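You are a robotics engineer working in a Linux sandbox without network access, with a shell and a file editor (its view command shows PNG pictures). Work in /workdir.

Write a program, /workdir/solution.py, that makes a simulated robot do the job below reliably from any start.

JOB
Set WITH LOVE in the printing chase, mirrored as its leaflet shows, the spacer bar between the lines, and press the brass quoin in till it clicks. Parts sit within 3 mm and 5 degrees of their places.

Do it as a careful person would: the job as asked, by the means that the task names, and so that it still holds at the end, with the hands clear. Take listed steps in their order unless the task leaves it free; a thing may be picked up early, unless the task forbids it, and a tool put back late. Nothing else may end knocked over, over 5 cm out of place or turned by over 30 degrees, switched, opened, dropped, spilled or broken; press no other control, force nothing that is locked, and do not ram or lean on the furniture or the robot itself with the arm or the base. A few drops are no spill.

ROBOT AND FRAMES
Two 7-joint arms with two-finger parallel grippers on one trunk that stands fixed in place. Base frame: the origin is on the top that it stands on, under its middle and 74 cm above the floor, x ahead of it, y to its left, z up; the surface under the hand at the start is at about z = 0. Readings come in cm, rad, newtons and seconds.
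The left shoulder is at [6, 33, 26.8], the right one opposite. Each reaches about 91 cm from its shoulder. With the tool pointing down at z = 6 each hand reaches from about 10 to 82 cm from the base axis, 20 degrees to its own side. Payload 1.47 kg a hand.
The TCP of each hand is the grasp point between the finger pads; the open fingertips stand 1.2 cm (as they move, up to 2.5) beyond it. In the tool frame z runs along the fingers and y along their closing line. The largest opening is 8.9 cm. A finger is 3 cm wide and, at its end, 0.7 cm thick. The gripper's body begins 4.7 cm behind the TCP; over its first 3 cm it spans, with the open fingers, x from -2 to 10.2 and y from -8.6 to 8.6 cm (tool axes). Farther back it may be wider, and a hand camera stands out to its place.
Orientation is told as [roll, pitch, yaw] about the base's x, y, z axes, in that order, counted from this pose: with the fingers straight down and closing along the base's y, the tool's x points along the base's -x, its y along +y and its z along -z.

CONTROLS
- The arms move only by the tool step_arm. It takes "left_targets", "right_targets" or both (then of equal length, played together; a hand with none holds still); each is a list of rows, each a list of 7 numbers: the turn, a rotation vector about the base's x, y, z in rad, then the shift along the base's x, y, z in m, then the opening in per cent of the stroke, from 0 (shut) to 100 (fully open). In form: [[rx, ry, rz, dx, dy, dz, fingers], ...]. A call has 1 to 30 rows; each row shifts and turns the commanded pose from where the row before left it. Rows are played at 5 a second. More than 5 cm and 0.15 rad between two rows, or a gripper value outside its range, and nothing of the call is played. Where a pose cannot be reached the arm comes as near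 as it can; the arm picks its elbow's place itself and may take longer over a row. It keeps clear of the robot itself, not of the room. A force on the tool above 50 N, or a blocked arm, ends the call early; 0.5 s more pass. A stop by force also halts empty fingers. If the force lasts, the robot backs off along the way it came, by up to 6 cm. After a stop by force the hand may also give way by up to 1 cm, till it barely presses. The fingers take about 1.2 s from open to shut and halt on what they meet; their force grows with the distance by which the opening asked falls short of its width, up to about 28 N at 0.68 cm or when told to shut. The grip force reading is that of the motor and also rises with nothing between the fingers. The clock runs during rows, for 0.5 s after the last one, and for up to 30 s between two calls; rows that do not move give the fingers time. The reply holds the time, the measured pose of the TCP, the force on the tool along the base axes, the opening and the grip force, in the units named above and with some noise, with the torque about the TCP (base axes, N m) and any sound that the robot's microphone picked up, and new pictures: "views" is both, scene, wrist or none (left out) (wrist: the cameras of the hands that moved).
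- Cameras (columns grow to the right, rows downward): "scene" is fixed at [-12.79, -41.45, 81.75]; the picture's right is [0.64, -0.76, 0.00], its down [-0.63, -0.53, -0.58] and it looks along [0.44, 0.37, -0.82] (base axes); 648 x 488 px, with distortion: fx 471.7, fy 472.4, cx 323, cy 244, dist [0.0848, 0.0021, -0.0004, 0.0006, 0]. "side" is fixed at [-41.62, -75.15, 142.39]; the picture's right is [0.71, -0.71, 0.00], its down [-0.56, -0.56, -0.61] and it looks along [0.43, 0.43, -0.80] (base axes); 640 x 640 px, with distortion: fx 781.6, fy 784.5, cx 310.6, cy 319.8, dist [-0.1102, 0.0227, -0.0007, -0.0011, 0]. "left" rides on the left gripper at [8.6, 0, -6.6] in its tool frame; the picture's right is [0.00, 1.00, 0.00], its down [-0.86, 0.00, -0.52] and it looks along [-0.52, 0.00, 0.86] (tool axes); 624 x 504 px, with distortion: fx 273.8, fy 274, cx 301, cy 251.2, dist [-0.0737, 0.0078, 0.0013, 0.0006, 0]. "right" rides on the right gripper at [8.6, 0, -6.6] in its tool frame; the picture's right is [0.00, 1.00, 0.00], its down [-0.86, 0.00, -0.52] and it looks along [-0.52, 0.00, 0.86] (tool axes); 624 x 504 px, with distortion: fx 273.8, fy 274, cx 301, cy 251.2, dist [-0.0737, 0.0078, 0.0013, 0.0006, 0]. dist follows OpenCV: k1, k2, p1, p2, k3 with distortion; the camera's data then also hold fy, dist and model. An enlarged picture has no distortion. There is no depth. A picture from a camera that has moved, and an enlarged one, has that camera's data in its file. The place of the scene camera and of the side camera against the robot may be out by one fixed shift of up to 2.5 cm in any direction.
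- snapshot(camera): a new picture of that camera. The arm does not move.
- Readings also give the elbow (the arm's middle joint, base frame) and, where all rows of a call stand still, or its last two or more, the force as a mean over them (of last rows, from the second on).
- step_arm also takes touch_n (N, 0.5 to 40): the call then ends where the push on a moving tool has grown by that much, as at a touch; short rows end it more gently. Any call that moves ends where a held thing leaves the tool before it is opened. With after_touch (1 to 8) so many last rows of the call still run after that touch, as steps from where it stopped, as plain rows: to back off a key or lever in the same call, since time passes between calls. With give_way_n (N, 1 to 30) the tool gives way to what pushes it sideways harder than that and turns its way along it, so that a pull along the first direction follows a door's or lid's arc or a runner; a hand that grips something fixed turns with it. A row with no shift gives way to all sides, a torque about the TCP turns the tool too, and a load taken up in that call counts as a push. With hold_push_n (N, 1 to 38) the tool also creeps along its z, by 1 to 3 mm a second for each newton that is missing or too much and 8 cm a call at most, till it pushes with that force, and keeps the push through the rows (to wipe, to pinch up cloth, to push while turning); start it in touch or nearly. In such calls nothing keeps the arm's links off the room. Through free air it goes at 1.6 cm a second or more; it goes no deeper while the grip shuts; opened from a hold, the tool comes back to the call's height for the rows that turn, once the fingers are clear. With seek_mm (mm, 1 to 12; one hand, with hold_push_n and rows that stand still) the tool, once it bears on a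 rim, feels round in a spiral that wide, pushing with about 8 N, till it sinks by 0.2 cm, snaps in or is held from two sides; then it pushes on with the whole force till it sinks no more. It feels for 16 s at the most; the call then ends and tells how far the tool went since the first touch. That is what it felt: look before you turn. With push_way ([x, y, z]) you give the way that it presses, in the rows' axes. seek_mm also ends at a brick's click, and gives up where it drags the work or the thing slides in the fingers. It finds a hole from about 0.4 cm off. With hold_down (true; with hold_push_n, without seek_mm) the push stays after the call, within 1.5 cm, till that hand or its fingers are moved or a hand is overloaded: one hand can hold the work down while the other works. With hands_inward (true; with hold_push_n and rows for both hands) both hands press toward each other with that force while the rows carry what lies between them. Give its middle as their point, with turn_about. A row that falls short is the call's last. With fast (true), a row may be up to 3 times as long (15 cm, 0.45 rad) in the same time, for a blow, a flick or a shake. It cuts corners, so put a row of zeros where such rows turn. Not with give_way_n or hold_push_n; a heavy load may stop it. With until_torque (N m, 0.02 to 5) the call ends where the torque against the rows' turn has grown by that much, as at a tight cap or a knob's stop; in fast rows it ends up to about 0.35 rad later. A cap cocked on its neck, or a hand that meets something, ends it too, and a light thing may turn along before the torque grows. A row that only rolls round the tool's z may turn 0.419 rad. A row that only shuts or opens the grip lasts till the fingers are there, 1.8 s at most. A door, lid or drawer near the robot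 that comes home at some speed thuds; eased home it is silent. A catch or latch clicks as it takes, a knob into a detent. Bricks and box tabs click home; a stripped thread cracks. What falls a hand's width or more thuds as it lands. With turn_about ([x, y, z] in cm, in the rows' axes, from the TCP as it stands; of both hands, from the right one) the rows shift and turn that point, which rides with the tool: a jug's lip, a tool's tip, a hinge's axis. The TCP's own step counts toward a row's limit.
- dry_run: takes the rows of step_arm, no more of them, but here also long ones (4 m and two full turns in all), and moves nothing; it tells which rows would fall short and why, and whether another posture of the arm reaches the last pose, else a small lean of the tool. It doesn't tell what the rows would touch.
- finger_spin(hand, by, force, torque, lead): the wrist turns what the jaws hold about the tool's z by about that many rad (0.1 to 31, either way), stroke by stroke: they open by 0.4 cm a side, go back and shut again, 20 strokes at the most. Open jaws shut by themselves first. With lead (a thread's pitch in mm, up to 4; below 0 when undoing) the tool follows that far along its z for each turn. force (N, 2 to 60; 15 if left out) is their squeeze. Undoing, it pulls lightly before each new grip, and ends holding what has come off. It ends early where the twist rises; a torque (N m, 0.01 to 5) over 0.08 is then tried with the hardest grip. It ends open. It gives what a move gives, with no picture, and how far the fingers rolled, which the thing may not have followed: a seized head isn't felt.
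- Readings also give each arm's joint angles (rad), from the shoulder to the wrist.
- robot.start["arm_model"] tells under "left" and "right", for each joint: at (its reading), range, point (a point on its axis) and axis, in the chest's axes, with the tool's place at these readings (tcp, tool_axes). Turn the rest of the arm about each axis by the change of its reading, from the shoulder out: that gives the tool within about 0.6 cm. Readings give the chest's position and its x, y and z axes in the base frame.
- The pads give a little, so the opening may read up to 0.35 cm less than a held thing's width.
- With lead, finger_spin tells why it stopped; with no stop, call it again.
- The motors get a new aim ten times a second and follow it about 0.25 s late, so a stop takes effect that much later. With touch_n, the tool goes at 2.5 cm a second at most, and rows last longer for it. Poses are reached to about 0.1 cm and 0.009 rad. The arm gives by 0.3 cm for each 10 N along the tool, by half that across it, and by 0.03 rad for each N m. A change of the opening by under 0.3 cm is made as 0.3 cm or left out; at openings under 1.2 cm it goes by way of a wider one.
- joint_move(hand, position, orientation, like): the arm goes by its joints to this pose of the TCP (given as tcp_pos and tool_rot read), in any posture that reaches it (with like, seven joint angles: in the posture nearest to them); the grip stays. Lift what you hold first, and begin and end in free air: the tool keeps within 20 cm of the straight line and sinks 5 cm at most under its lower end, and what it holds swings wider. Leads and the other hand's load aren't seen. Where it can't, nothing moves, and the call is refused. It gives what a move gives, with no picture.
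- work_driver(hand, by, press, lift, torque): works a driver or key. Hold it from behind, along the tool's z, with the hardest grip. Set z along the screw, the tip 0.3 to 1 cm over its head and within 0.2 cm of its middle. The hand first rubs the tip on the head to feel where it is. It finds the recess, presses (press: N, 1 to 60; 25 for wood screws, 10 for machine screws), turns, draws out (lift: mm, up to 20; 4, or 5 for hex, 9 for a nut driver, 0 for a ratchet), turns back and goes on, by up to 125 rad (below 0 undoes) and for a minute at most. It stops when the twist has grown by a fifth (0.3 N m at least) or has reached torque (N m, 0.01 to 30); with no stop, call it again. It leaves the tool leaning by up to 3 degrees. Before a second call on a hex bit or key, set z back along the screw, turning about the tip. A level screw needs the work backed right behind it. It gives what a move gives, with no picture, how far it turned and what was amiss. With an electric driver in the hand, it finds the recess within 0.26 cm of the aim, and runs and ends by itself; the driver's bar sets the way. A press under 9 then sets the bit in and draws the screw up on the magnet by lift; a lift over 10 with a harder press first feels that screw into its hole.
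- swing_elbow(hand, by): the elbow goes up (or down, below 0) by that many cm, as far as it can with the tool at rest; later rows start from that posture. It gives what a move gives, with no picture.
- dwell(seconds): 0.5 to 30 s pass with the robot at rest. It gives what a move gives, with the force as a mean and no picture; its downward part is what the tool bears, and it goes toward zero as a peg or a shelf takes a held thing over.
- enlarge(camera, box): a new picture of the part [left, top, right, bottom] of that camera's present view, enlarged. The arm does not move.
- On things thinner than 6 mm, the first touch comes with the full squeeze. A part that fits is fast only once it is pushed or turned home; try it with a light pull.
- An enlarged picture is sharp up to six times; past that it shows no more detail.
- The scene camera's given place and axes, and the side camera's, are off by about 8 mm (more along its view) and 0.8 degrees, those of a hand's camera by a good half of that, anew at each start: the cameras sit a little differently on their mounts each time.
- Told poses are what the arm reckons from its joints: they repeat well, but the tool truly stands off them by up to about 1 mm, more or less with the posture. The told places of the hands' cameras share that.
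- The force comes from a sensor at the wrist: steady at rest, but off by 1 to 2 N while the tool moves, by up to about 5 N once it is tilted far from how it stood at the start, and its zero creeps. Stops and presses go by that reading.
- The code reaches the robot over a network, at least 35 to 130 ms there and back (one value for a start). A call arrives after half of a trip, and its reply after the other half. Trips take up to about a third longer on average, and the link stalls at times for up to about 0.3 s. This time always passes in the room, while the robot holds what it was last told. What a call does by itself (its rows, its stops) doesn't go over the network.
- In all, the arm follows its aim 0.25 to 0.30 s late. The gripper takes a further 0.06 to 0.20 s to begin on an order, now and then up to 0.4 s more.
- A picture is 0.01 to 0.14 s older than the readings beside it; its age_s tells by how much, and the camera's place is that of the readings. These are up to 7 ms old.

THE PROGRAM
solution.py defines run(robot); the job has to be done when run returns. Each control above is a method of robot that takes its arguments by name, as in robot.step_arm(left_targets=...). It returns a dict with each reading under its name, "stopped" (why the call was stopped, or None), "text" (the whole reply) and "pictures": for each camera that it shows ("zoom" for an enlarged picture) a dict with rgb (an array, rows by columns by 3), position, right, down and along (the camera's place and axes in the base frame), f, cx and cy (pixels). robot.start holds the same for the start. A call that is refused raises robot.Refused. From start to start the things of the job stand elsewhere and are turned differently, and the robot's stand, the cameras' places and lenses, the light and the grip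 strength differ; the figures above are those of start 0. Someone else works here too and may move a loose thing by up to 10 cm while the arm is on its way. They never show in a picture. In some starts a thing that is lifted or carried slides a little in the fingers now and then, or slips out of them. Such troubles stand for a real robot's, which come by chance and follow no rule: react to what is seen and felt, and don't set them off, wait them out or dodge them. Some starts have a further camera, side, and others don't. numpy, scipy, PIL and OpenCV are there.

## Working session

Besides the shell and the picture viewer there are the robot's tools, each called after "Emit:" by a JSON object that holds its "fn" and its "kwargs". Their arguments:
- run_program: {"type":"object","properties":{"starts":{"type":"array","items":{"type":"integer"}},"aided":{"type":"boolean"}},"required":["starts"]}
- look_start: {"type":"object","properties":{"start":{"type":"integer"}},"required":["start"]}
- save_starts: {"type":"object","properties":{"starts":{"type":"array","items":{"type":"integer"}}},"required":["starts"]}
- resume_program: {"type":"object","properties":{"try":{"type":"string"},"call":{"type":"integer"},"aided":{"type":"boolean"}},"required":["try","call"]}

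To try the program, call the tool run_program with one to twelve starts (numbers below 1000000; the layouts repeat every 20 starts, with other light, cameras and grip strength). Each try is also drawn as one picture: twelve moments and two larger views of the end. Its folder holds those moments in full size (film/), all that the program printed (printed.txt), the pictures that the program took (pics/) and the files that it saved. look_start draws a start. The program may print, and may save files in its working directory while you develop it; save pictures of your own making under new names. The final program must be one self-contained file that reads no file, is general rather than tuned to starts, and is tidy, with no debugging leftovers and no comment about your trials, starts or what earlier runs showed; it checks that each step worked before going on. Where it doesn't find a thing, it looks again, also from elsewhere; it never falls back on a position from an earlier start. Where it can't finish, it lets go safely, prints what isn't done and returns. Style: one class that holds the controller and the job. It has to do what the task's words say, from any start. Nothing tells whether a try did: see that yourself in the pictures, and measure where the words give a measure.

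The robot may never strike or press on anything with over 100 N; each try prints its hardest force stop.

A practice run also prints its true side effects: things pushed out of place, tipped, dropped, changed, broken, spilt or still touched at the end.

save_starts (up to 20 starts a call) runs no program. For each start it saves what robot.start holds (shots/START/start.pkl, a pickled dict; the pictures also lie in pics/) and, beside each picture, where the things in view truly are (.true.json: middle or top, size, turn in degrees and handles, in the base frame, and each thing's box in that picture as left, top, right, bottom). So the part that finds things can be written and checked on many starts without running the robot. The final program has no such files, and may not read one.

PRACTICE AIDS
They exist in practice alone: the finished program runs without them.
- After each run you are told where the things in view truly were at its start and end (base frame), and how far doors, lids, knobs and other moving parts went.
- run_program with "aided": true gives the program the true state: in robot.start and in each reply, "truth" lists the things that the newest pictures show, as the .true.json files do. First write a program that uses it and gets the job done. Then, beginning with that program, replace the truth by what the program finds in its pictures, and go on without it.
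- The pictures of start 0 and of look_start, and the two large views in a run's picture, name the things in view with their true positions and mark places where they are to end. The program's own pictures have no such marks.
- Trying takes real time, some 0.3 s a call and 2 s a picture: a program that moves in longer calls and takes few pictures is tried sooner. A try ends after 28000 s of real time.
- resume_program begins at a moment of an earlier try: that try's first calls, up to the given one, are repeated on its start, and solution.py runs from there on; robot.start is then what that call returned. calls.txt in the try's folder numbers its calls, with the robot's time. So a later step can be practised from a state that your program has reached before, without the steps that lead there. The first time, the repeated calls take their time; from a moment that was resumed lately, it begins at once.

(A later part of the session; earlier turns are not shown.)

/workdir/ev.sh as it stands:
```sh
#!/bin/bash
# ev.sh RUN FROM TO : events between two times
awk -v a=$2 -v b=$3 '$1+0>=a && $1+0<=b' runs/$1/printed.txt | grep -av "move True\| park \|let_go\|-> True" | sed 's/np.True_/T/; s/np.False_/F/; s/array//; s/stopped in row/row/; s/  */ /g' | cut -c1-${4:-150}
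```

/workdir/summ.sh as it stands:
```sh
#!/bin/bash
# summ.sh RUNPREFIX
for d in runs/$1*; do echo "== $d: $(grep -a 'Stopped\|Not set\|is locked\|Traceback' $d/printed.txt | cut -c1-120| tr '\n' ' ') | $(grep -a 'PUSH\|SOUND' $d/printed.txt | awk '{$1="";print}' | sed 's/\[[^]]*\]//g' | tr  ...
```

```bash
cd /workdir; cat src/e_robot.py
```

```text
class Typesetter:
    """The controller and the job."""

    def __init__(self, robot):
        self.robot = robot
        self.now = robot.start
        self.aim = {hand: self.tool(hand) for hand in SIDE}
        self.jaws = {hand: STROKE for hand in SIDE}
        self.mount = {hand: np.eye(4) for hand in SIDE}
        self.shoulder = {hand: np.add(robot.start["arm_model"][hand]["point"][0], robot.start["chest position"])
                         for hand in SIDE}
        self.white = {}
        self.chase = self.chase_seen_by = self.board = self.leaflet = None
        self.parts, self.doubts, self.last_seen, self.placed = [], [], {}, set()
        self.active = self.held = None
        self.locked = False
        self.fumbles = Counter()

    # ------------------------------------------------------------ moving

    def tool(self, hand):
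        axes = Rotation.from_euler("xyz", self.now[f"{hand}_tool_rot"]).as_matrix()
        return frame(self.now[f"{hand}_tcp_pos"], axes @ FINGERS_DOWN)

    def bearing(self, hand, pose):
        way = pose[:3, 3] - self.shoulder[hand]
        return np.arctan2(way[1], way[0])

    def wrist_angle(self, hand, pose):
        """About what the last joint reads at this pose with the elbow up."""
        return SIDE[hand] * (yaw_and_lean(pose)[0] - self.bearing(hand, pose)) % (2 * np.pi) - np.pi

    def path(self, hand, goals, pace, swing=0.14):
        """Poses at most pace and swing apart, turning the way round that the wrist allows."""
        poses, wrist = [self.aim[hand]], self.now[f"{hand}_joint angles"][6]
        for goal in goals:
            start = poses[-1]
            (yaw, lean), (end_yaw, end_lean) = yaw_and_lean(start), yaw_and_lean(goal)
            spin, sweep = ((angle + np.pi) % (2 * np.pi) - np.pi for angle in (
                end_yaw - yaw, self.bearing(hand, goal) - self.bearing(hand, start)))
            wrist += SIDE[hand] * (spin - sweep)
            if abs(wrist) > np.pi and abs(spin) + abs(sweep) > 0.3:
                spin -= SIDE[hand] * np.sign(wrist) * 2 * np.pi
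                wrist -= np.sign(wrist) * 2 * np.pi
            way = goal[:3, 3] - start[:3, 3]
            count = int(max(np.linalg.norm(way) / pace, (abs(spin) + np.linalg.norm(end_lean - lean)) / swing)) + 1
            poses += [frame(start[:3, 3] + share * way, turn(lean + share * (end_lean - lean)) @ tool_axes(yaw + share * spin))
                      for share in np.arange(1, count + 1) / count]
        return poses

    def rows(self, hand, poses):
        steps = [difference(after, before) for before, after in zip(poses, poses[1:])]
        return [[*step[3:].tolist(), *(step[:3] / 100).tolist(), 100 * self.jaws[hand] / STROKE] for step in steps]

    def reaches(self, hand, goals):
        """Whether the arm can follow these goals from where it stands."""
        rows = self.rows(hand, self.path(hand, goals, 100.0, 1.2))
        try:
            return "fall short" not in self.robot.dry_run(**{f"{hand}_targets": rows})["text"]
        except self.robot.Refused:
            return False

    def play(self, hand, poses, **options):
        """Moves through the poses and listens for the quoin going home or coming out."""
        self.now = self.robot.step_arm(**{f"{hand}_targets": self.rows(hand, poses)}, **options)
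        heard = self.now["text"].partition("heard:")[2]
        self.locked = (self.locked or "snap" in heard or "click" in heard) and "pop" not in heard

    def move(self, hand, *goals, pace=4.0, **options):
        """Goes through the goals; False if the arm was stopped or fell short."""
        poses = self.path(hand, goals, pace)
        poses += poses[-1:] * (1 if options else 2)
        for first in range(0, len(poses) - 1, 30):
            piece = poses[first:first + 31]
            self.play(hand, piece, **options)
            miss = difference(piece[-1], self.tool(hand))
            if self.now["stopped"] or np.linalg.norm(miss[:3]) > 1.0 or np.linalg.norm(miss[3:]) > 0.06:
                self.aim[hand] = self.tool(hand)
                return False
            self.aim[hand] = piece[-1]
        if not options:
            self.aim[hand] = self.tool(hand)
        return True

    def home_in(self, hand, goal):
        """Goes to a pose close by, and makes up for what the arm misses it by."""
        for _ in range(3):
            if not self.move(hand, goal):
                return False
            if np.linalg.norm(difference(goal, self.tool(hand))[:3]) < 0.05:
                break
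        return True

    def set_jaws(self, hand, opening):
        self.jaws[hand] = float(np.clip(opening, 0, STROKE))
        self.play(hand, [self.aim[hand]] * 4)
        return self.now[f"{hand}_opening"]

    def lift(self, hand, height):
        return self.move(hand, shifted(self.aim[hand], max(0.0, height - self.aim[hand][2, 3]) * Z))

    def route(self, start, goal):
        """Goals that lead over the parts; the hand turns over the board, away from leaflet and trunk."""
        height = max([CARRY_Z, *(corners(block(part))[:, 2].max() + 4.6 for part in self.parts)])
        ends = [shifted(pose, max(0.0, height - pose[2, 3]) * Z) for pose in (start, goal)]
        step = difference(*ends)
        if np.linalg.norm(step[:3]) < 7 and np.linalg.norm(step[3:]) < 0.3:
            return [*ends, goal]
        depths = [carry(inverse(self.board), pose[:3, 3])[1] for pose in ends]
        inward = [shifted(pose, (np.clip(depth, -3, 4) - depth) * self.board[:3, 1]) for pose, depth in zip(ends, depths)]
        return [ends[0], *inward, ends[1], goal]

    def travel(self, hand, goal):
        self.use(hand)
        goals = self.route(self.aim[hand], goal)
        return self.reaches(hand, goals) and self.move(hand, *goals)

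    def park(self, hand):
        """Takes a hand out to its own side and sets its elbow upright."""
        side = SIDE[hand]
        goal = frame((34, side * 55, 25), tool_axes(side * 2.8))
        if not np.allclose(self.aim[hand], goal, atol=0.2):
            self.lift(hand, 12)
            at = self.aim[hand]
            inward = frame((np.clip(at[0, 3], 24, 34), *at[1:3, 3]), at[:3, :3])
            self.jaws[hand] = STROKE
            self.move(hand, inward, shifted(inward, max(0.0, 25 - at[2, 3]) * Z), goal)
        if np.abs(self.now[f"{hand}_joint angles"])[[2, 4]].max() > 0.3 or not np.allclose(self.aim[hand], goal, atol=0.5):
            like = [-side * self.bearing(hand, goal), -0.3, 0, 2.3, 0, 1.2, self.wrist_angle(hand, goal)]
            try:
                self.now = self.robot.joint_move(hand=hand, position=goal[:3, 3].tolist(),
                                                 orientation=[0, 0, side * 2.8], like=[float(q) for q in like])
                self.aim[hand] = self.tool(hand)
            except self.robot.Refused:
                print(f"The {hand} arm keeps its posture.")
        if self.active == hand:
            self.active = None

    def use(self, hand):
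        """Only one hand is over the board at a time."""
        if self.active not in (None, hand):
            self.park(self.active)
        self.active = hand

    # ------------------------------------------------------------ looking

    def look(self, hand, point=None, radius=None):
        """A sharp picture from a hand's camera: of all it sees, or of a ball round a point."""
        lens = self.robot.start["pictures"][hand]
        size = np.array(lens["rgb"].shape[1::-1])
        low, high = np.zeros(2), size
        if point is not None:
            local = carry(inverse(self.tool(hand) @ frame(CAMERA_PLACE, CAMERA_AXES) @ self.mount[hand]), point)
            flat = local[:2] / max(local[2], 1.0)
            bend = np.polyval([lens["dist"][1], lens["dist"][0], 1], flat @ flat) if "dist" in lens else 1.0
            half = size / size[1] * lens["f"] * radius / max(local[2], 1.0) * np.sqrt(1 + flat @ flat)
            half = np.clip(half, size / 12, size / 2)
            middle = np.clip(flat * bend * lens["f"] + (lens["cx"], lens["cy"]), half, size - half)
            low, high = middle - half, middle + half
        shot = self.robot.enlarge(camera=hand, box=[int(round(edge)) for edge in (*low, *high)])["pictures"]["zoom"]
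        told = frame(shot["position"], Rotation.from_matrix(np.c_[shot["right"], shot["down"], shot["along"]]).as_matrix())
        tool, opening = self.tool(hand), self.now[f"{hand}_opening"]
        view = Record(rgb=shot["rgb"], f=shot["f"], centre=np.array([shot["cx"], shot["cy"]]), told=told,
                      pose=told @ self.mount[hand], tool=tool,
                      fingers=finger_boxes(tool, opening + 0.1) + hand_boxes(tool, opening)[:1])
        if hand in self.white:
            view.labels, view.warmth = materials(view.rgb, self.white[hand])
        return view

    def vantage(self, point, yaw, distance, slant):
        """The tool's pose whose camera sees a point, slant off the vertical, clear of the fingers."""
        axes = tool_axes(yaw, 0.36 - slant)
        return frame(point - axes @ (CAMERA_PLACE + distance * np.array([-0.35, 0, 0.937])), axes)

    def locate_chase(self, hand):
        """Searches the table for the chase, from high up."""
        contents = [(inverse(self.chase) @ part.pose, block(part, 0.1)[1]) for part in self.parts if self.in_chase(part.pose[:3, 3])]
        for x, y in ((28, 5), (28, 18), (28, -10), (20, 5)):
            self.lift(hand, CARRY_Z)
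            self.move(hand, self.vantage(np.array([x, y, 0]), SIDE[hand] * np.pi / 2, 37, 0.05))
            rough, _ = spot_chase(self.look(hand), np.array([x, y]), 18, np.radians(np.arange(-180, 180, 5)))
            yaws = heading(rough) + np.radians(np.arange(-4, 5, 2))
            chase = find_chase(self.look(hand, rough[:3, 3] + RIM_Z * Z, 12), rough[:3, 3], 2, yaws, contents)
            if chase is not None:
                return self.shift_chase(hand, chase)
        raise RuntimeError("the chase was not found")

    def calibrate(self, hand):
        """Finds how the hand's camera sits, by looking at the chase from all round."""
        self.use(hand)
        middle, sights = self.chase[:3, 3] * (1, 1, 0), []
        for height in (15, 19):
            for yaw, aside in ((1.6, -5), (1.6, 5), (0.4, 0), (1.6, 0), (2.9, 0), (4.2, 0)):
                self.move(hand, frame(middle + (aside, 0, height), tool_axes(SIDE[hand] * yaw, 0.1)))
                view = self.look(hand, middle + RIM_Z * Z, 10)
                seen = find_chase(view, middle, 2, [heading(self.chase)])
                if seen is not None:
                    sights.append((view.told, inverse(view.pose) @ seen))
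            if len(sights) >= 5:
                self.mount[hand], chase, misfit = solve_mount(sights)
                if misfit < 1.5:
                    self.shift_chase(hand, chase)
                    self.board = chase
                    self.move(hand, frame(middle + 19 * Z, tool_axes(SIDE[hand] * 1.6, 0.1)))
                    self.white[hand] = board_colour(self.look(hand), chase)
                    return
        raise RuntimeError(f"the {hand} camera could not be calibrated")

    def locate_leaflet(self, hand):
        views, yaw = [], heading(self.board) + np.pi / 2 + SIDE[hand] * 0.15
        for aside in (-9, 7, -2, -16, 12):
            goal = frame(carry(self.board, (aside * SIDE[hand], -2, 21)), tool_axes(yaw, -0.25))
            if self.travel(hand, goal):
                view = self.look(hand, carry(self.board, (0, 26, 8)), 24)
                for other in views:
                    self.leaflet = find_leaflet(other, view)
                    if self.leaflet is not None:
                        return
                views.append(view)
        print("The leaflet was not made out; keeping clear of the table behind the board.")
        self.leaflet = box(self.board @ frame((0, 18, 0), turn(np.pi / 3 * X)), (-35, 0, -0.4), (35, LEAFLET[1], 0))

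    def shift_chase(self, hand, chase):
        """Takes the chase's pose as this hand sees it, and the parts in it along."""
        for part in self.parts:
            if self.in_chase(part.pose[:3, 3]):
                part.pose = chase @ inverse(self.chase) @ part.pose
        self.chase, self.chase_seen_by = chase, hand

    def in_chase(self, point, margin=0.0):
        return (np.abs(carry(inverse(self.chase), point)[:2]) < WELL + margin).all()

    def recheck_chase(self, hand):
        """Sees the chase anew from where the hand is; False if too little of it shows at its place."""
        view = self.look(hand, self.chase[:3, 3] + RIM_Z * Z, 10)
        hiders = [block(part, 0.1) for part in self.parts]
        if self.held:
            hiders.append((view.tool @ inverse(self.held.grip), SHAPES[self.held.name].half + 0.1))
        chase, share = fit_chase(view, self.chase, np.repeat([0.2, 0.01], 3), hiders)
        if share > 0.6:
            self.shift_chase(hand, chase)
        return share > 0.6

    def overlook(self, hand):
        """Sees the whole chase from above, and searches for it if it has been moved."""
        for _ in range(3):
            self.travel(hand, self.vantage(self.chase[:3, 3], heading(self.chase) + np.pi * (hand == "left"), 24, 0.1))
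            if self.recheck_chase(hand):
                return
            self.locate_chase(hand)
        raise RuntimeError("the chase can't be made out")

    # ------------------------------------------------------------ knowing the parts

    def obstacles(self, but=None):
        board = box(self.board, (*BOARD_MIDDLE - BOARD, -1), (*BOARD_MIDDLE + BOARD, BOARD_Z - GRAZE))
        return [TABLE, board, self.leaflet, *chase_boxes(self.chase), *(block(part) for part in self.parts if part is not but)]

    def level_under(self, part):
        """The height of the table, the board, the chase's bed or the type: the highest that lies under this part."""
        solid = block(part, -0.2)
        if self.on_type(part) and part.pose[2, 3] - np.abs(upward(part.pose)) @ solid[1] > TYPE_Z - 0.3:
            return self.chase[2, 3] + TYPE_Z
        for base, middle, half, height in ((self.chase, 0, BED, self.chase[2, 3] + BED_Z), (self.board, BOARD_MIDDLE, BOARD, BOARD_Z)):
            if clearance([solid], [box(base, (*middle - half, -9), (*middle + half, 9))]) < 0:
                return height
        return 0.0

    def sight(self, view, solid, but=None):
        """A picture with the pixels in which nothing known hides this box, and no brass plate mimics it."""
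        hiders = [(pose, half + 0.05) for pose, half in self.obstacles(but)[1:]]
        return view, open_view(view, [*in_front(view.pose[:3, 3], solid, view.fingers + hiders), self.brasses()[0]])

    def brasses(self):
        """The chase's name plate and the strip in its bed."""
        return [box(self.chase, (left - 0.25, near - 0.25, z), (right + 0.25, far + 0.25, z + 0.1))
                for (left, right, near, far), z in ((NAME_PLATE, RIM_Z), (BRASS_STRIP, BED_Z))]

    def unexplained(self, view):
< truncated lines 282-526 >
...-------------------------------------------------------- picking and putting

    def pick(self, part, may_set):
        """Takes a part; gives the hand, the option and the destination, or None if it didn't come."""
        pending = self.undone()[:1]
        for _ in range(3):
            hand, option, target = self.plan(part, may_set)
            planned = part.pose
            if hand is None:
                return self.look_afresh(part)
            self.jaws[hand] = option.opening
            if not self.travel(hand, backed(planned @ option.grip, 6)):
                self.fumbles[hand, part.name, option.kind] += 1
                self.park(hand)
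                continue
            self.scan(hand, planned[:3, 3], 8)
            if not any(other is part for other in self.parts) or self.belongs(part) and self.undone()[:1] != pending:
                return None
            tool, step = part.pose @ option.grip, difference(part.pose, planned)
            if (np.linalg.norm(step[:3]) < 1.0 and np.linalg.norm(step[3:]) < 0.15
                    and room(tool, option.opening, self.obstacles(part)) > min(option.gap, ROOMY) - 0.12):
                break
        else:
            return None
        self.move(hand, backed(tool, 3))
        down = self.move(hand, tool, pace=0.5, touch_n=6) or np.linalg.norm(difference(tool, self.tool(hand))[:3]) < 0.2
        width = grip_width(part.name, option.grip)
        opening = self.set_jaws(hand, width - 1.0) if down else 0.0
        if part.name == "spacer" and 0.1 < abs(opening - width) < 0.3:
            part.pose, opening = part.pose @ frame(axes=RESTS[1]), 0.0  # by its width, it lies on another side
        if opening > width - 0.6:
            self.forget(part)
            self.held = Record(name=part.name, sure=part.sure, grip=option.grip, width=width)
            self.move(hand, backed(tool, 2.5), pace=1.0)
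            self.lift(hand, max(CARRY_Z, tool[2, 3] + 4))
            if self.see_held(hand):
                return hand, option, target
        else:
            self.set_jaws(hand, option.opening)
            self.move(hand, backed(self.aim[hand], 6), pace=2.0)
            self.scan(hand, planned[:3, 3], 12)
        self.fumbles[hand, part.name, option.kind] += 1
        return None

    def look_afresh(self, part):
        """A part that no hand can take may have been misjudged: it is seen anew, from another side each time."""
        self.fumbles["reach", part.name] += 1
        if self.fumbles["reach", part.name] > 3:
            raise RuntimeError(f"no hand can take the {part.name}")
        self.forget(part)
        self.survey(part.pose[:3, 3], 22, 8, 0.7 * self.fumbles["reach", part.name])

    def holds(self, hand):
        return self.now[f"{hand}_opening"] > self.held.width - 0.7

    def see_held(self, hand):
        """Measures how the part sits in the fingers; False if it has left them."""
        held, shape = self.held, SHAPES[self.held.name]
        expected = self.tool(hand) @ inverse(held.grip)
        self.last_seen[held.name] = expected[:3, 3] * (1, 1, 0)
        if not self.holds(hand):
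            self.held = None
            return False
        view = self.look(hand, expected[:3, 3], np.linalg.norm(shape.half) + 1.2)
        sights = [self.sight(view, (expected, shape.half))]
        axes = np.kron(np.eye(2), view.tool[:3, :3])
        spread = axes @ np.diag(1 / np.square([0.5, 0.15, 0.5, 0.02, 0.3, 0.02])) @ axes.T
        slid = np.array([nudged(expected, axes @ (x, 0, z, 0, tip, 0)) for x, z, tip in product(
            np.arange(-1.2, 1.3, 0.3), np.arange(-0.6, 1.0, 0.3), np.arange(-0.6, 0.7, 0.2))])
        rays, seen = patch(*sights[0], expected[:3, 3], np.linalg.norm(shape.half) + 1.0, 0.15)
        likeliest = slid[gain(appearance(shape, slid, view.pose[:3, 3], rays), as_shown(shape, seen)).argmax()]
        fit = max((fit_part(sights, held.name, pose, spread) for pose in (expected, likeliest)), key=lambda fit: (fit.found, fit.match))
        held.seen = fit.found
        if fit.found:
            held.grip = inverse(fit.pose) @ view.tool
        return True

    def feel(self, hand, way, length, force=6):
        """Goes gently along a way till it touches, then takes the load off; gives how far short it stopped."""
        goal = shifted(self.aim[hand], max(length, 0.0) * way)
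        self.move(hand, goal, pace=0.3, touch_n=force)
        short = (goal[:3, 3] - self.tool(hand)[:3, 3]) @ way
        if short > 0.04:
            past = (self.aim[hand][:3, 3] - self.tool(hand)[:3, 3]) @ way
            self.move(hand, shifted(self.aim[hand], -(past + (0.08 if way[2] < -0.7 else 0.02)) * way))
        return short

    def lower(self, hand, end, legs, height):
        """Follows a way in to the tool's end pose, stopping height above it; False if it is blocked."""
        for axis, stop in legs:
            way = self.chase[:3, :3] @ axis
            at = (self.aim[hand][:3, 3] - end[:3, 3]) @ way
            if axis is not Z:
                self.feel(hand, way, stop - at)
            elif self.feel(hand, -way, at - max(stop, height)) > 0.5:
                return False
        return True

    def let_go(self, hand):
        """Opens just enough to free the part, rises, and looks at how it lies."""
        held, self.held = self.held, None
        part = Record(name=held.name, sure=held.sure, pose=self.tool(hand) @ inverse(held.grip))
        self.set_jaws(hand, max(held.width, self.now[f"{hand}_opening"]) + 0.5)
        self.move(hand, backed(self.aim[hand], 2.5), pace=1.0)
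        self.jaws[hand] = STROKE
        self.move(hand, backed(self.aim[hand], 5))
        self.parts.append(part)
        self.scan(hand, part.pose[:3, 3], 4)

    def set_in(self, hand, twin):
        """Brings the held part to its place in the chase; False if it is still in the hand."""
        held = self.held
        start, legs = way_in(held.name, self.is_set("spacer", 1.0))

        def tool_at(shift):
            return self.chase @ shifted(PLACES[held.name], shift) @ inverse(twin) @ held.grip

        overlooked = False
        for _ in range(4):
            arrived = self.travel(hand, tool_at(start))
            if not self.see_held(hand):
                return True
            if not arrived:
                continue
            if not held.seen:
                break
            if not self.recheck_chase(hand) and not overlooked:
                self.overlook(hand)
                overlooked = True
                continue
            height = release_height(tool_at(start * (Y if held.name == "spacer" else 0 * Y)), held.width, self.obstacles())
            if height > (0.45 if self.fumbles[held.name] < 2 else 1.1):
                break
            if self.home_in(hand, tool_at(start)) and self.lower(hand, tool_at(0), legs, height) and self.holds(hand):
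                self.placed.add(held.name)
                self.let_go(hand)
                return True
            self.feel(hand, -self.chase[:3, 0], 0.15)  # off the neighbour, which would be dragged up
            self.lift(hand, tool_at(start)[2, 3])
        self.fumbles[held.name] += 1
        return False

    def set_aside(self, hand, *planned):
        """Puts the held part down on the board: as planned, or else at any free spot that the hand gets to."""
        def has_room(pose):
            """A part that has turned in the fingers may ask for a hand that lies too low."""
            tool = shifted(pose @ held.grip, Z)
            return tool[2, 2] < -0.3 and clearance(hand_boxes(tool, held.width), [BOARD_LEVEL, *self.obstacles()]) > 0

        held = self.held
        ups = [upward(pose) for pose in (*planned, frame(axes=FINGERS_DOWN) @ inverse(held.grip))]
        others = (pose for up in ups for pose in self.resting_places(hand, held.name, held.grip, up))
        for target in filter(has_room, chain(planned, others)):
            arrived = self.travel(hand, shifted(target @ held.grip, 4 * Z))
            if arrived or not self.holds(hand):
                break
        else:
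            arrived = False
        if self.see_held(hand):
            if arrived and has_room(target):
                self.move(hand, shifted(target @ held.grip, 3 * Z))
            lowest = corners((self.aim[hand] @ inverse(held.grip), SHAPES[held.name].half))[:, 2].min()
            self.feel(hand, -Z, lowest - BOARD_Z + 0.2)
            self.let_go(hand)

    # ------------------------------------------------------------ the job

    def is_set(self, name, leeway=0.25, short=np.zeros(3), skew=0.06):
        """Whether a part is at its place, or anywhere between there and short of it."""
        part = self.named(name)
        if part is None:
            return False
        pose = inverse(self.chase) @ part.pose
        back = np.clip((pose - PLACES[name])[:3, 3] @ unit(short), 0, np.linalg.norm(short))
        away, askew = misplacement(name, shifted(pose, -back * unit(short)))
        return away < leeway and askew < skew

    def belongs(self, part):
        return part.sure and part.name in ORDER and self.is_set(part.name, 1.0)

    def review(self, hand=None):
        """Rises, and looks at the chase and all that is in it."""
        hand = hand or self.active or "left"
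        self.lift(hand, CARRY_Z)
        self.jaws[hand] = STROKE
        self.overlook(hand)
        self.scan(hand, self.chase[:3, 3], 9)

    def poise(self, hand, x, y, z):
        """Brings the shut fingertips to a point in the chase's frame."""
        self.jaws[hand] = 0.0
        goal = self.chase @ frame((x, y, z + fingertip(0)), tool_axes(np.pi * (hand == "left")))
        return self.travel(hand, goal) and self.home_in(hand, goal)

    def outline(self, name):
        """A part's corners in the chase's frame."""
        return carry(inverse(self.chase), corners(block(self.named(name))))

    def push_spacer(self, hand):
        """Slides the spacer up to the first line with the shut fingers."""
        spacer, place = self.named("spacer"), PLACES["spacer"][:3, 3]
        near = (self.outline("spacer")[:, 1].min() - WELL[1]) / 2
        if self.poise(hand, place[0], near, 5.0) and self.feel(hand, -Z, 3.0) < 0.2:
            self.feel(hand, self.chase[:3, 1], place[1] - SHAPES["spacer"].half[1] - 0.5 - near)
            self.move(hand, shifted(self.aim[hand], -0.3 * self.chase[:3, 1]))
            spacer.pose = shifted(spacer.pose, (place[1] - self.outline("spacer")[:, 1].mean()) * self.chase[:3, 1])
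        self.review(hand)

    def press_quoin(self):
        """Proofreads, then presses on the quoin's top with the shut fingers, harder each time, till it clicks."""
        hand = "left"
        self.review(hand)
        if self.undone():
            return
        if self.poise(hand, PLACES["quoin"][0, 3] - 1.0, 0.0, self.outline("quoin")[:, 2].max() + 1.5):
            self.move(hand, shifted(self.aim[hand], -2.2 * Z), pace=0.3, touch_n=4)
            for force in (15, 25, 35):
                if not self.locked:
                    self.play(hand, [self.aim[hand]] * 11, hold_push_n=force)
                    self.aim[hand] = self.tool(hand)
        self.review(hand)
        if self.undone():
            self.review("right")

    def in_the_way(self, name):
        """The parts that have to leave the chase before this one can be set: strays, and those that come after it."""
        later = ORDER[ORDER.index(name) + 1:]
        if name in LINES[0]:
            later = [other for other in later if other in LINES[0] or other == "quoin"]
        well = box(self.chase, (*-WELL, BED_Z), (*WELL, 7))
        inside = [part for part in self.parts if clearance([block(part)], [well]) < -0.1]
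        strays = [part for part in inside if self.on_type(part) or not self.belongs(part) and part is not self.named(name)]
        followers = [part for other in later[::-1] for part in inside if part.name == other]
        return sorted(strays, key=lambda part: -part.pose[2, 3]) + followers

    def advance(self, name):
        """Makes one move toward getting a part into its place. The chase is looked over before and after it is cleared."""
        if self.in_the_way(name):
            self.review()
            if self.undone()[:1] == [name] and self.in_the_way(name):
                self.transfer(self.in_the_way(name)[0], may_set=False)
                if not self.in_the_way(name):
                    self.review()
        elif name == "spacer" and self.is_set(name, 0.25, -2.0 * Y, 0.2):
            self.push_spacer(self.active or "left")
        else:
            self.transfer(self.find(name), may_set=True)

    def transfer(self, part, may_set):
        """Takes a part and puts it into its place if it may and can, else down on the board."""
        taken = part and self.pick(part, may_set)
        if taken:
            hand, option, target = taken
            if option.aim != SET:
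                self.set_aside(hand, target)
            elif not self.set_in(hand, option.setting):
                self.fumbles[hand, part.name, option.kind] += 1
                self.set_aside(hand)

    def prepare(self):
        self.park("right")
        self.park("left")
        self.use("left")
        self.locate_chase("left")
        self.calibrate("left")
        self.locate_leaflet("left")
        for aside in (-4, -30):
            self.survey(carry(self.board, (aside, -2, 0)), 35, 24)
        self.calibrate("right")
        for aside in (10, 30):
            self.survey(carry(self.board, (aside, -2, 0)), 35, 24)

    def undone(self):
        """The parts that aren't at their places. The quoin may stand proud till it is pressed; it pins the spacer."""
        slack = {"quoin": 0.8 * Z * (not self.locked), "spacer": -X if self.is_set("quoin", 1.0) else -0.1 * X}
        return [name for name in ORDER if not self.is_set(name, short=slack.get(name, np.zeros(3)))]

    def work(self):
        self.prepare()
        attempts = Counter()
        while self.undone() or not self.locked:
            name = next(iter(self.undone()), "the press")
            attempts[name] += 1
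            if attempts[name] > 20:
                raise RuntimeError(f"too many attempts at {name}")
            if name in ORDER:
                self.advance(name)
            else:
                self.press_quoin()

    def run(self):
        try:
            self.work()
        except Exception as trouble:  # whatever went wrong, the hand has to let go and get clear
            print(f"Stopped: {trouble}.")
            if self.held:
                self.set_aside(self.active)
        if self.active:
            self.park(self.active)
        if self.chase is None or self.undone() or not self.locked:
            print("Not set:", ", ".join(self.undone()) or "nothing", "- the quoin is", "locked." if self.locked else "not locked.")
        else:
            print("WITH LOVE is set and the quoin is locked.")


def run(robot):
    Typesetter(robot).run()
```

```bash
cd /workdir; sed -n 280,528p src/e_robot.py
```

```text
    def unexplained(self, view):
        """The pixels with the colour of a part that nothing known accounts for."""
        sheet, half = self.leaflet
        known = [block(part, 0.2) for part in self.parts] + [box(sheet, 2.5 * Y - half, half)] + self.brasses()
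        return (view.labels > 0) & (open_view(view, known + view.fingers) > 0)

    def forget(self, part):
        self.parts = [other for other in self.parts if other is not part]
        self.last_seen[part.name] = part.pose[:3, 3]

    def note(self, part):
        """A part that is seen replaces what was known of it and of its place."""
        for other in self.parts:
            if part.sure and other.sure and other.name == part.name or clearance([block(part)], [block(other)]) < -0.6:
                self.forget(other)
        self.parts.append(part)

    def recheck(self, hand, part):
        """Brings a part's pose up to date and gives True, or forgets it if it isn't there, or leaves it if hidden."""
        view = self.look(hand, part.pose[:3, 3], np.linalg.norm(block(part)[1]) + 1.2)
        in_slot = part.sure and part.name not in LETTERS and self.is_set(part.name, 1.0, skew=0.3)
        sunk = in_slot and part.name == "spacer"
        x, y, z = np.abs(carry(inverse(self.chase), view.pose[:3, 3]))
        if sunk and (x > 6 or y > 1.5 or z < 20):
            return False  # unless it is seen whole and from above, its neighbours' edges pass for its own
        sights = [self.sight(view, block(part), part)]
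        fit = fit_part(sights, part.name, part.pose, SEATED if sunk else LOOSE)
        if in_slot:  # only its top shows, so a fit that starts from its place has the benefit of the doubt
            at_place = fit_part(sights, part.name, self.chase @ PLACES[part.name], SEATED)
            fit = at_place if at_place.found and (self.locked or at_place.score > 0.93 * fit.score) else fit
        seen = fit.found and (fit.share > 0.6 or fit.sure)
        if seen:
            fit = seated(sights, fit, self.level_under(fit), self.obstacles(part))
            part.pose, part.sure = fit.pose, part.sure or fit.sure and fit.share > 0.8
        elif fit.share > 0.5:
            self.forget(part)
        return seen

    def on_type(self, part):
        return self.in_chase(part.pose[:3, 3], 1.0) and part.pose[2, 3] > TYPE_Z + 0.3

    def covered(self, name):
        """Whether a part that was set can't be judged, as something lies on the type over it."""
        tops = [block(part) for part in self.parts if self.on_type(part)]
        if name not in self.placed or self.named(name) and not self.is_set(name, 1.0, skew=0.5):
            return False
        return clearance([(self.chase @ PLACES[name], SHAPES[name].half)], tops) < 2.0

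    def recall(self, hand, names):
        """Parts that were set and then lost sight of may still be at their places; covered ones are taken on trust."""
        for name in names:
            part = Record(name=name, pose=self.chase @ PLACES[name], sure=True)
            if self.named(name) and self.covered(name):
                self.named(name).pose = part.pose
            elif not self.named(name) and clearance([block(part)], [block(other) for other in self.parts]) > -0.4:
                self.parts.append(part)
                if not self.covered(name) and not self.recheck(hand, part):
                    self.forget(part)

    def examine(self, hand, point, radius):
        """Works out which parts make up a coloured patch: the spacer and glyphs first, then plain blocks.

        Over the chase they may lie on the type. The best fit is taken first, as it may hide the others.
        """
        stacked = self.in_chase(point, 2.5)
        radius, grounds = (max(radius, 6.0), (BED_Z, TYPE_Z)) if stacked else (radius, (BOARD_Z / 2,))
        view = self.look(hand, point, radius + 1.5)
        for colours, names, least in (((BROWN,), ["spacer"], 4), ((INK,), LETTERS, 0.7), ((WOOD, BRASS), LETTERS + ["quoin"], 3)):
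            for _ in range(8):
                new, mask, obstacles, fits = self.unexplained(view), np.isin(view.labels, colours), self.obstacles(), []
                for pixel, place, _ in patches(view, mask if stacked and WOOD not in colours else mask & new, new, least):
                    if np.linalg.norm(place - point) < radius + 1:
                        sights = [self.sight(view, (frame(place + stacked * 3 * Z), np.full(3, 0.5)))]
                        part = best_fit(sights, guesses(*sights[0], names, pixel, INK in colours, grounds), obstacles)
                        if part.found and not part.sure:
                            part = best_fit(sights, look_alikes(sights, part), obstacles)
                        if part.found and part.share > 0.75:
                            fits.append(seated(sights, part, self.level_under(part), obstacles))
                if fits:
                    self.note(max(fits, key=lambda part: part.match))
                if len(fits) < 2 and not (fits and stacked):
                    break

    def scan(self, hand, middle, radius):
        """Brings all that lies within radius of a point up to date, from where the hand is."""
        def near(point):
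            return np.linalg.norm((point - middle)[:2]) < radius and point[0] > -6.5

        nearby = [part for part in self.parts if near(part.pose[:3, 3])]
        placed = [name for name in ORDER if name in self.placed and near((self.chase @ PLACES[name])[:3, 3])]
        if placed or any(self.in_chase(part.pose[:3, 3]) for part in nearby):
            self.recheck_chase(hand)
        self.recall(hand, placed)
        for part in nearby:
            trusted = self.chase_seen_by != hand or part.sure and self.covered(part.name)
            if not (trusted and self.in_chase(part.pose[:3, 3])):
                self.recheck(hand, part)
        view = self.look(hand)

        def riddles():
            new = self.unexplained(view)
            return [(point, size) for _, point, size in patches(view, new, new, 2.5) if near(point) and size < 12]

        for point, size in riddles():
            self.examine(hand, point, size)
        self.recall(hand, placed)
        self.doubts += [point for point, _ in riddles()]

    def hands_for(self, point):
        return sorted(SIDE, key=lambda hand: -SIDE[hand] * (point[1] + 2 * SIDE.get(self.active, 0)))

    def survey(self, point, distance, radius, swing=0.0):
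        """Looks straight down on a point, or from as near to that as a hand gets."""
        middle = self.board[:3, 3] + (point - self.board[:3, 3]) @ self.board[:3, 0] * self.board[:3, 0]
        hands = [hand for hand in self.hands_for(point) if hand in self.white]
        for hand, share, extra in product(hands, (0, 0.5, 1), (0, 0.8)):
            goal = self.vantage(point + share * (middle - point), SIDE[hand] * (np.pi / 2 + swing + extra), distance, 0.05)
            self.jaws[hand] = STROKE
            if room(goal, STROKE, self.obstacles()) > 2 and self.travel(hand, goal):
                return self.scan(hand, point, radius)

    def inspect(self, part):
        """Looks at a block from its sides, to learn what it is and where it has its top."""
        middle, sights, fits = part.pose[:3, 3], [], []
        hand = self.hands_for(middle)[0]
        ways = [sign * axis for axis in part.pose[:3, :3].T for sign in (1, -1) if abs(axis[2]) < 0.75]
        self.forget(part)
        obstacles = self.obstacles()
        for way in sorted(ways, key=lambda way: -abs(way @ part.pose[:3, 2]) - 0.1 * way @ part.pose[:3, 2]):
            goal = self.vantage(middle, np.arctan2(-way[1], -way[0]), 21, 0.7)
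            if room(goal, STROKE, [*obstacles, block(part)]) > 2 and self.travel(hand, goal):
                view = self.look(hand, middle, np.linalg.norm(block(part)[1]) + 1.5)
                sights.append(self.sight(view, block(part)))
                fits, new = [best_fit(sights, look_alikes(sights, part), obstacles)], self.unexplained(view)
                for pixel, _, _ in patches(view, (view.labels == INK) & new, new, 0.7) if not fits[0].sure else ():
                    fits.append(best_fit(sights, guesses(*sights[-1], LETTERS, pixel, True, [middle[2] - 1.6]), obstacles))
                fits = [fit for fit in fits if fit.found and np.linalg.norm(fit.pose[:3, 3] - middle) < 3]
                if any(fit.sure for fit in fits):
                    break
        fit = max(fits, key=lambda fit: fit.sure, default=None)
        self.note(seated(sights, fit, self.level_under(fit), obstacles) if fit else part)

    def named(self, name):
        return next((part for part in self.parts if part.name == name and part.sure), None)

    def blanks(self, name):
        """The blocks that may turn out to be this part, the likeliest first."""
        blanks = [part for part in self.parts if not part.sure and SHAPES[part.name].material == SHAPES[name].material]
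        return sorted(blanks, key=lambda part: np.abs(SHAPES[part.name].half - SHAPES[name].half).max())

    def search_spots(self):
        """Where to look for a part: at what is unexplained, then over all the table, from several sides."""
        for point in [self.doubts.pop() for _ in self.doubts[:4]]:
            if clearance([(frame(point), np.zeros(3))], [block(part) for part in self.parts]) > 0.5:
                yield point, 24, 6, 0.7
        for swing, depth in ((0.0, 0), (0.9, -12), (-0.5, 8)):
            for aside in (0, -20, -40, 20, 40):
                yield carry(self.board, (aside, depth, 0)), 35, 28, swing

    def find(self, name):
        """The part, or a block that may be it."""
        if not self.named(name) and name in self.last_seen:
            self.survey(self.last_seen.pop(name), 26, 16)
        spots = self.search_spots()
        while not self.named(name) and not self.blanks(name):
            spot = next(spots, None)
            if spot is None:
                raise RuntimeError(f"the {name} was not found")
            self.survey(*spot)
        for part in self.blanks(name):
            if not self.named(name):
                self.inspect(part)
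        return self.named(name) or next(iter(self.blanks(name)), None)

    # ------------------------------------------------------------ planning

    def resting_places(self, hand, name, grip, up, but=None):
        """Poses on the hand's side of the board in which a held part can be put down, the roomiest first."""
        obstacles, places = self.obstacles(but)[2:], []
        spots = sorted(product(range(13, 31, 3), range(-6, 11, 3)), key=lambda spot: np.hypot(spot[0] - 19, spot[1] - 4))
        for yaw in SIDE[hand] * np.array([1.57, 2.35, 3.14, 0.8, 3.9, 4.7, 0.0, 5.5]):
            poses = [resting(name, grip, up, carry(self.board, (-SIDE[hand] * x, y, 0)), yaw) for x, y in spots]
            gaps = [min(2.0, 2 * room(pose @ grip, grip_width(name, grip) + 1.0, obstacles),
                        clearance([(pose, SHAPES[name].half)], obstacles)) for pose in poses]
            places += [(gaps[k], rank, poses[k]) for rank, k in enumerate(np.argsort(np.negative(gaps), kind="stable")[:5:2])]
        return [pose for gap, _, pose in sorted(places, key=lambda place: place[1] - 2 * place[0]) if gap > 0.6]

    def destinations(self, hand, part, option):
        """Where the part may go with this grip: to its place, or to a spot from which the job goes on.

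        Each comes with the grip for the move after this one.
        """
        if option.aim == SET:
            yield self.chase @ PLACES[part.name] @ inverse(option.setting), option.grip
            return
        for pose in self.resting_places(hand, part.name, option.grip, option.setting, part):
            if np.linalg.norm(difference(pose, part.pose)) > 1.0:
                onward = takings(Record(name=part.name, pose=pose, sure=True), self.obstacles(part), (SET, RIGHT))
                grips = {each.kind: each.grip for each in onward[::-1] if each.gap >= ROOMY}
                yield from ((pose, grip) for grip in grips.values() if abs(self.wrist_angle(hand, pose @ grip)) < 2.4)

    def plan(self, part, may_set):
        """The hand, the grip and the destination for a part's next move: onward if that can be done with ease.

        A hand that can't reach may do so once its arm has been parked and set upright.
        """
        onward = (SET, RIGHT) if may_set else ()
        for aims, least, spare in ((onward, ROOMY, 1.5), ((MOVE,), ROOMY, 1.5), ((*onward, MOVE), -0.8, 0.0)):
            options = [option for option in takings(part, self.obstacles(part), aims) if option.gap >= least]
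            hands = self.hands_for(part.pose[:3, 3]) if options else []
            for hand in [hand for hand in hands[:1] if hand == self.active] + hands:
                self.use(hand)
                if aims == onward:
                    options.sort(key=lambda option: -option.merit - option.aim + 0.15 * self.strain(hand, part, option))
                for option, target in self.feasible(hand, part, options, spare):
                    return hand, option, target
                self.park(hand)
        return None, None, None

    def feasible(self, hand, part, options, spare):
        """The options and destinations that this arm can follow; those that have failed before come last."""
        tried = set()
        for option in sorted(options, key=lambda option: self.fumbles[hand, part.name, option.kind]):
            if option.kind in tried or spare and self.fumbles[hand, part.name, option.kind] > 1:
                continue
            tried.add(option.kind)
            start = part.pose @ option.grip
            if self.reaches(hand, self.tour(hand, [start], spare)):
                for target, next_grip in islice(self.destinations(hand, part, option), 10):
                    if self.reaches(hand, self.tour(hand, [start, target @ option.grip, target @ next_grip], spare)):
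                        yield option, target

    def tour(self, hand, stops, spare):
        """Goals that lead from stop to stop, and at each one by spare cm toward the shoulder."""
        goals = [self.aim[hand]]
        for stop in stops:
            inward = unit((self.shoulder[hand] - stop[:3, 3]) * (1, 1, 0)) - 0.3 * Z
            goals += [*self.route(goals[-1], stop), shifted(stop, spare * inward)]
        return goals[1:]

    def strain(self, hand, part, option):
        """How near to the end of its travel the wrist comes with this grip."""
        poses = [part.pose] + [self.chase @ inverse(option.setting)] if option.aim == SET else [part.pose]
        return sum(max(0.0, abs(self.wrist_angle(hand, pose @ option.grip)) - 1.8) for pose in poses)

    # ------------------------------------------------------------ picking and putting

    def pick(self, part, may_set):
```

```bash
cd /workdir; ./summ.sh 032; cat devlog.py; cat devdrop.py
```

```text
== runs/032_start460: Stopped: the quoin was not found. Not set: spacer, quoin - the quoin is not locked.  | 
   adv: W W W W I T H H spacer spacer spacer spacer L L O O O O V E E E quoin quoin   set_in False: 1 overlook: 1 lost: 9 left: 0
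== runs/032_start461: WITH LOVE is set and the quoin is locked.  |  PUSH 15   snap;
   adv: W W W W W I I I I T T H H H H H spacer spacer spacer H L O O O O O O V E quoin quoin   set_in False: 0 overlook: 3 lost: 4 left: 3
== runs/032_start463: Stopped: the spacer was not found. Not set: spacer, L, O, V, E, quoin - the quoin is not locked.  | 
   adv: W W I I I I T T T T H H H H spacer spacer   set_in False: 0 overlook: 0 lost: 1 left: 0
== runs/032_start465: Stopped: no hand can take the spacer. Not set: spacer, L, O, V, E, quoin - the quoin is not locked.  | 
   adv: W W W I I I I T H H spacer spacer spacer spacer spacer   set_in False: 0 overlook: 0 lost: 0 left: 0
== runs/032_start466: WITH LOVE is set and the quoin is locked.  |  PUSH 15   snap;
   adv: W W I I T T T H H H spacer spacer L L L O O O O O V E E E quoin   set_in False: 0 overlook: 3 lost: 3 left: 0
== runs/032_start472: WITH LOVE is set and the quoin is locked.  |  PUSH 15   snap;
   adv: W W I I I I T H spacer spacer spacer L L O O O O V V E E quoin   set_in False: 0 overlook: 3 lost: 3 left: 0
== runs/032_start473: Traceback (most recent call last): Stopped: 'U'. Not set: V, E, quoin - the quoin is not locked.  | 
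   adv: W W W I I I I T H H H H spacer spacer spacer L L L L O V V   set_in False: 0 overlook: 1 lost: 13 left: 0
== runs/032_start478: WITH LOVE is set and the quoin is locked.  |  PUSH 15   snap;
   adv: W I I I T T T H spacer spacer spacer spacer spacer spacer L L O O O O V E E quoin   set_in False: 0 overlook: 3 lost: 2 left: 1

# ---- development logging
import pickle as _pk, time as _tm, traceback as _tb, sys as _sys
np.set_printoptions(suppress=True,precision=2,linewidth=200)
_LOG=[]; _S=[None]; _D=[0]
def _p(*a): print('%6.1f'%_S[0].now['time_s'],' '*_D[0],*a)
def _ps(pose): return '%s yaw %.1f tilt %.1f'%(pose[:3,3],np.degrees(np.arctan2(pose[1,0],pose[0,0])),np.degrees(np.arccos(np.clip(abs(pose[2,2]),-1,1))))
def _f(x):
    if isinstance(x,Record):
        if hasattr(x,'aim'): return '<aim%d open %.1f gap %.2f grip %s>'%(x.aim,x.opening,x.gap,x.grip[:3,3])
        if hasattr(x,'name'): return '<%s%s %s>'%(x.name,'' if x.sure else '?',_ps(x.pose))
    if isinstance(x,np.ndarray) and x.shape==(4,4): return _ps(x)
    if isinstance(x,tuple): return '('+', '.join(map(_f,x))+')'
    if isinstance(x,list): return '[%d]'%len(x)
    if isinstance(x,float): return '%.2f'%x
    return str(x)
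_look=Typesetter.look
def _logged(self,hand,point=None,radius=None):
    v=_look(self,hand,point,radius)
    d={k:x for k,x in vars(v).items() if k not in('rgb','labels','warmth')}; d['by']=[_sys._getframe(1).f_code.co_name]; d['point']=point; d['t']=self.now['time_s']; d['hand']=hand
    d['jpg']=cv2.imencode('.jpg',v.rgb,[cv2.IMWRITE_JPEG_QUALITY,95,cv2.IMWRITE_JPEG_SAMPLING_FACTOR,cv2.IMWRITE_JPEG_SAMPLING_FACTOR_444])[1]
    d['parts']=[(p.name,p.pose.copy(),p.sure) for p in self.parts]; d['chase']=self.chase; d['board']=self.board; d['leaflet']=self.leaflet; d['white']=self.white.get(hand)
    d['held']=self.held and dict(vars(self.held))
    _LOG.append(d); v.n=len(_LOG)-1
    return v
Typesetter.look=_logged
def _wrap(name,after=None,quiet=False):
    fn=getattr(Typesetter,name)
    def w(self,*a,**k):
        if not quiet: _p(name,*map(_f,a))
        _D[0]+=not quiet
        try: r=fn(self,*a,**k)
        finally: _D[0]-=not quiet
        if after: after(self,r,*a,**k)
        return r
    setattr(Typesetter,name,w)
def _aftermove(s,r,hand,*goals,**k):
    t=s.now['text']
    if not r or 'touch_n' in k:
        _p('move',r,(s.now['stopped'] or '')[:28+40*('touch_n' not in k)],'at',carry(inverse(s.chase),s.tool(hand)[:3,3]) if s.chase is not None else '','miss',difference(s.tool(hand),goals[-1])*[1,1,1,57,57,57],'F',s.now[hand+'_ft_force'],'open',s.now[hand+'_opening'])
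def _afterheld(s,r,hand):
    _p('held #%d'%(len(_LOG)-1),r,s.held and (getattr(s.held,'seen',None),difference(s.held.grip,_LOG[-1]['held']['grip'])*[1,1,1,57,57,57]),'open',s.now[hand+'_opening'])
def _afterre(s,r,hand,part):
    if not any(p is part for p in s.parts): _p('recheck #%d LOST'%(len(_LOG)-1),_f(part))
    elif s.in_chase(part.pose[:3,3]) and part.name in PLACES: _p('recheck #%d'%(len(_LOG)-1),part.name,'off',min((difference(inverse(s.chase)@part.pose@t,PLACES[part.name]) for t in twins(part.name)),key=lambda d:np.linalg.norm(d[3:]))*[1,1,1,57,57,57])
for _n in ('advance','inspect','survey','set_in','set_aside','push_spacer','review','overlook','locate_chase','press_quoin','park','let_go','calibrate'):
    if hasattr(Typesetter,_n): _wrap(_n,(lambda s,r,*a,**k:_p('->',r)) if _n=='set_in' else None)
_wrap('move',_aftermove,True); _wrap('see_held',_afterheld,True); _wrap('recheck',_afterre,True)
_wrap('plan',lambda s,r,p,m:_p('plan',_f(p),_f(r)),True)
_wrap('note',lambda s,r,p:_p('note #%d'%(len(_LOG)-1),_f(p),'share %.2f'%p.share),True)
_wrap('travel',lambda s,r,h,g:r or _p('travel failed',h,_f(g)),True)
_wrap('recheck_chase',lambda s,r,*a:_p('chase #%d'%(len(_LOG)-1),r,_f(s.chase)),True)
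_run=run
_init=Typesetter.__init__
class _Spy:
    def __init__(s,r): s._r=r
    def __getattr__(s,n):
        f=getattr(s._r,n)
        if n=='dry_run':
            def d(**k):
                rows=np.array(list(k.values())[0]); tag='DRY %s rows %d turn %.1f'%(list(k)[0][:1],len(rows),np.linalg.norm(rows[:,:3],axis=1).sum())
                try: r=f(**k)
                except Exception as e: _p(tag,'REFUSED',str(e)[:80]); raise
                if 'fall short' in r['text']:
                    m=r['text'].partition('(row ')[2]; i=int(m.partition(':')[0])
                    _p(tag,'at',_S[0].aim[list(k)[0][:-8]][:3,3]+100*rows[:i,3:6].sum(0),m[:60],'| other' if 'another posture' in m else '')
                return r
            return d
        if n!='step_arm': return f
        def g(**k):
            r=f(**k)
            if 'hold_push_n' in k: _p('PUSH',k['hold_push_n'],r['left_tcp_pos'],r['left_ft_force'],r['text'].partition('heard:')[2])
            else:
                for l in r['text'].split('\n'):
                    if any(w in l.lower() for w in('sound','heard','click','thud','microphone')): _p('SOUND',l[:200])
            return r
        return g
def _i(self,robot): _init(self,_Spy(robot)); _S[0]=self
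Typesetter.__init__=_i
def run(robot):
    t0=_tm.process_time()
    try: _run(robot)
    except Exception: print(_tb.format_exc())
    _pk.dump((_LOG,None),open('log.pkl','wb'))
    print('cpu %.0f views %d'%(_tm.process_time()-t0,len(_LOG))); print(' '*3000)

_work=Typesetter.work
def _tbwork(self):
    try: _work(self)
    except Exception as e:
        if not isinstance(e,RuntimeError): print(_tb.format_exc())
        raise
Typesetter.work=_tbwork

# ---- stress test: lets parts go over the chase
_set_in=Typesetter.set_in; _dropped=set(); _rng=[None]
def _dropping(self,hand,twin):
    if _rng[0] is None: _rng[0]=np.random.default_rng(int(self.robot.start['pictures']['left']['rgb'].sum())%100000)
    r=_rng[0]; n=self.held.name
    first=n not in _dropped; _dropped.add(n)
    if first and r.random()<0.75:
        end=self.chase@PLACES[n]@inverse(twin)@self.held.grip
        way=self.chase[:3,0]*SIDE[hand]
        at=carry(self.chase,(r.uniform(-7,6.5),r.uniform(-4,4),CARRY_Z))
        loose=[p for p in self.parts if not self.in_chase(p.pose[:3,3],2) and p.pose[0,3]>20 and SIDE[hand]*p.pose[1,3]>-8]
        if loose and r.random()<0.35: at=loose[r.integers(len(loose))].pose[:3,3]*(1,1,0)+(r.uniform(-2.5,2.5),r.uniform(-2.5,2.5),CARRY_Z)
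        goal=frame(at-3*way,turn(r.uniform(-0.6,0.6)*Z)@end[:3,:3])
        if self.travel(hand,goal):
            j=self.jaws[hand]; self.jaws[hand]=min(STROKE,self.held.width+1.5)
            self.play(hand,[goal,shifted(goal,1.5*way),shifted(goal,4.5*way),shifted(goal,6*way)])
            self.aim[hand]=self.tool(hand); self.move(hand,shifted(self.aim[hand],2*Z)); self.set_jaws(hand,j)
            _p('DROP',n,carry(inverse(self.chase),at))
            self.held.width+=1; self.see_held(hand); return True
    return _set_in(self,hand,twin)
Typesetter.set_in=_dropping
_DROP=['T','H','spacer','O','V','E','quoin']
```

```bash
cd /workdir; grep -a -A22 Traceback runs/032_start473/printed.txt | cut -c1-160; ./ev.sh 032_start473 1130 1200 | tail -30
```

```text
Traceback (most recent call last):
  File "solution.py", line 1832, in _tbwork
    try: _work(self)
         ~~~~~^^^^^^
  File "solution.py", line 1723, in work
    self.advance(name)
    ~~~~~~~~~~~~^^^^^^
  File "solution.py", line 1775, in w
    try: r=fn(self,*a,**k)
           ~~^^^^^^^^^^^^^
  File "solution.py", line 1683, in advance
    self.transfer(self.find(name), may_set=True)
    ~~~~~~~~~~~~~^^^^^^^^^^^^^^^^^^^^^^^^^^^^^^^
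  File "solution.py", line 1687, in transfer
    taken = part and self.pick(part, may_set)
                     ~~~~~~~~~^^^^^^^^^^^^^^^
  File "solution.py", line 1443, in pick
    hand, option, target = self.plan(part, may_set)
                           ~~~~~~~~~^^^^^^^^^^^^^^^
  File "solution.py", line 1775, in w
    try: r=fn(self,*a,**k)
           ~~^^^^^^^^^^^^^
  File "solution.py", line 1406, in plan
1139.5 chase #280 True [30.2 2.95 -0.12] yaw -89.8 tilt 0.3
1139.5 recheck #283 W off [-0. -0.01 0.01 0.25 0.05 0.03]
1139.5 recheck #284 L off [-0.01 -0.01 -0.02 0.25 0.05 0.03]
1139.5 recheck #285 LOST <spacer [30.22 4.17 6.59] yaw -61.2 tilt 89.9>
1139.5 recheck #286 LOST <O [27.81 0.58 2.36] yaw -89.8 tilt 0.3>
1139.5 note #288 <U? [28.01 0.76 5.33] yaw -90.5 tilt 82.5> share 1.00
1139.5 inspect <U? [28.01 0.76 5.33] yaw -90.5 tilt 82.5>
1182.9 note #292 <U? [28.01 0.76 5.33] yaw -90.5 tilt 82.5> share 1.00
```

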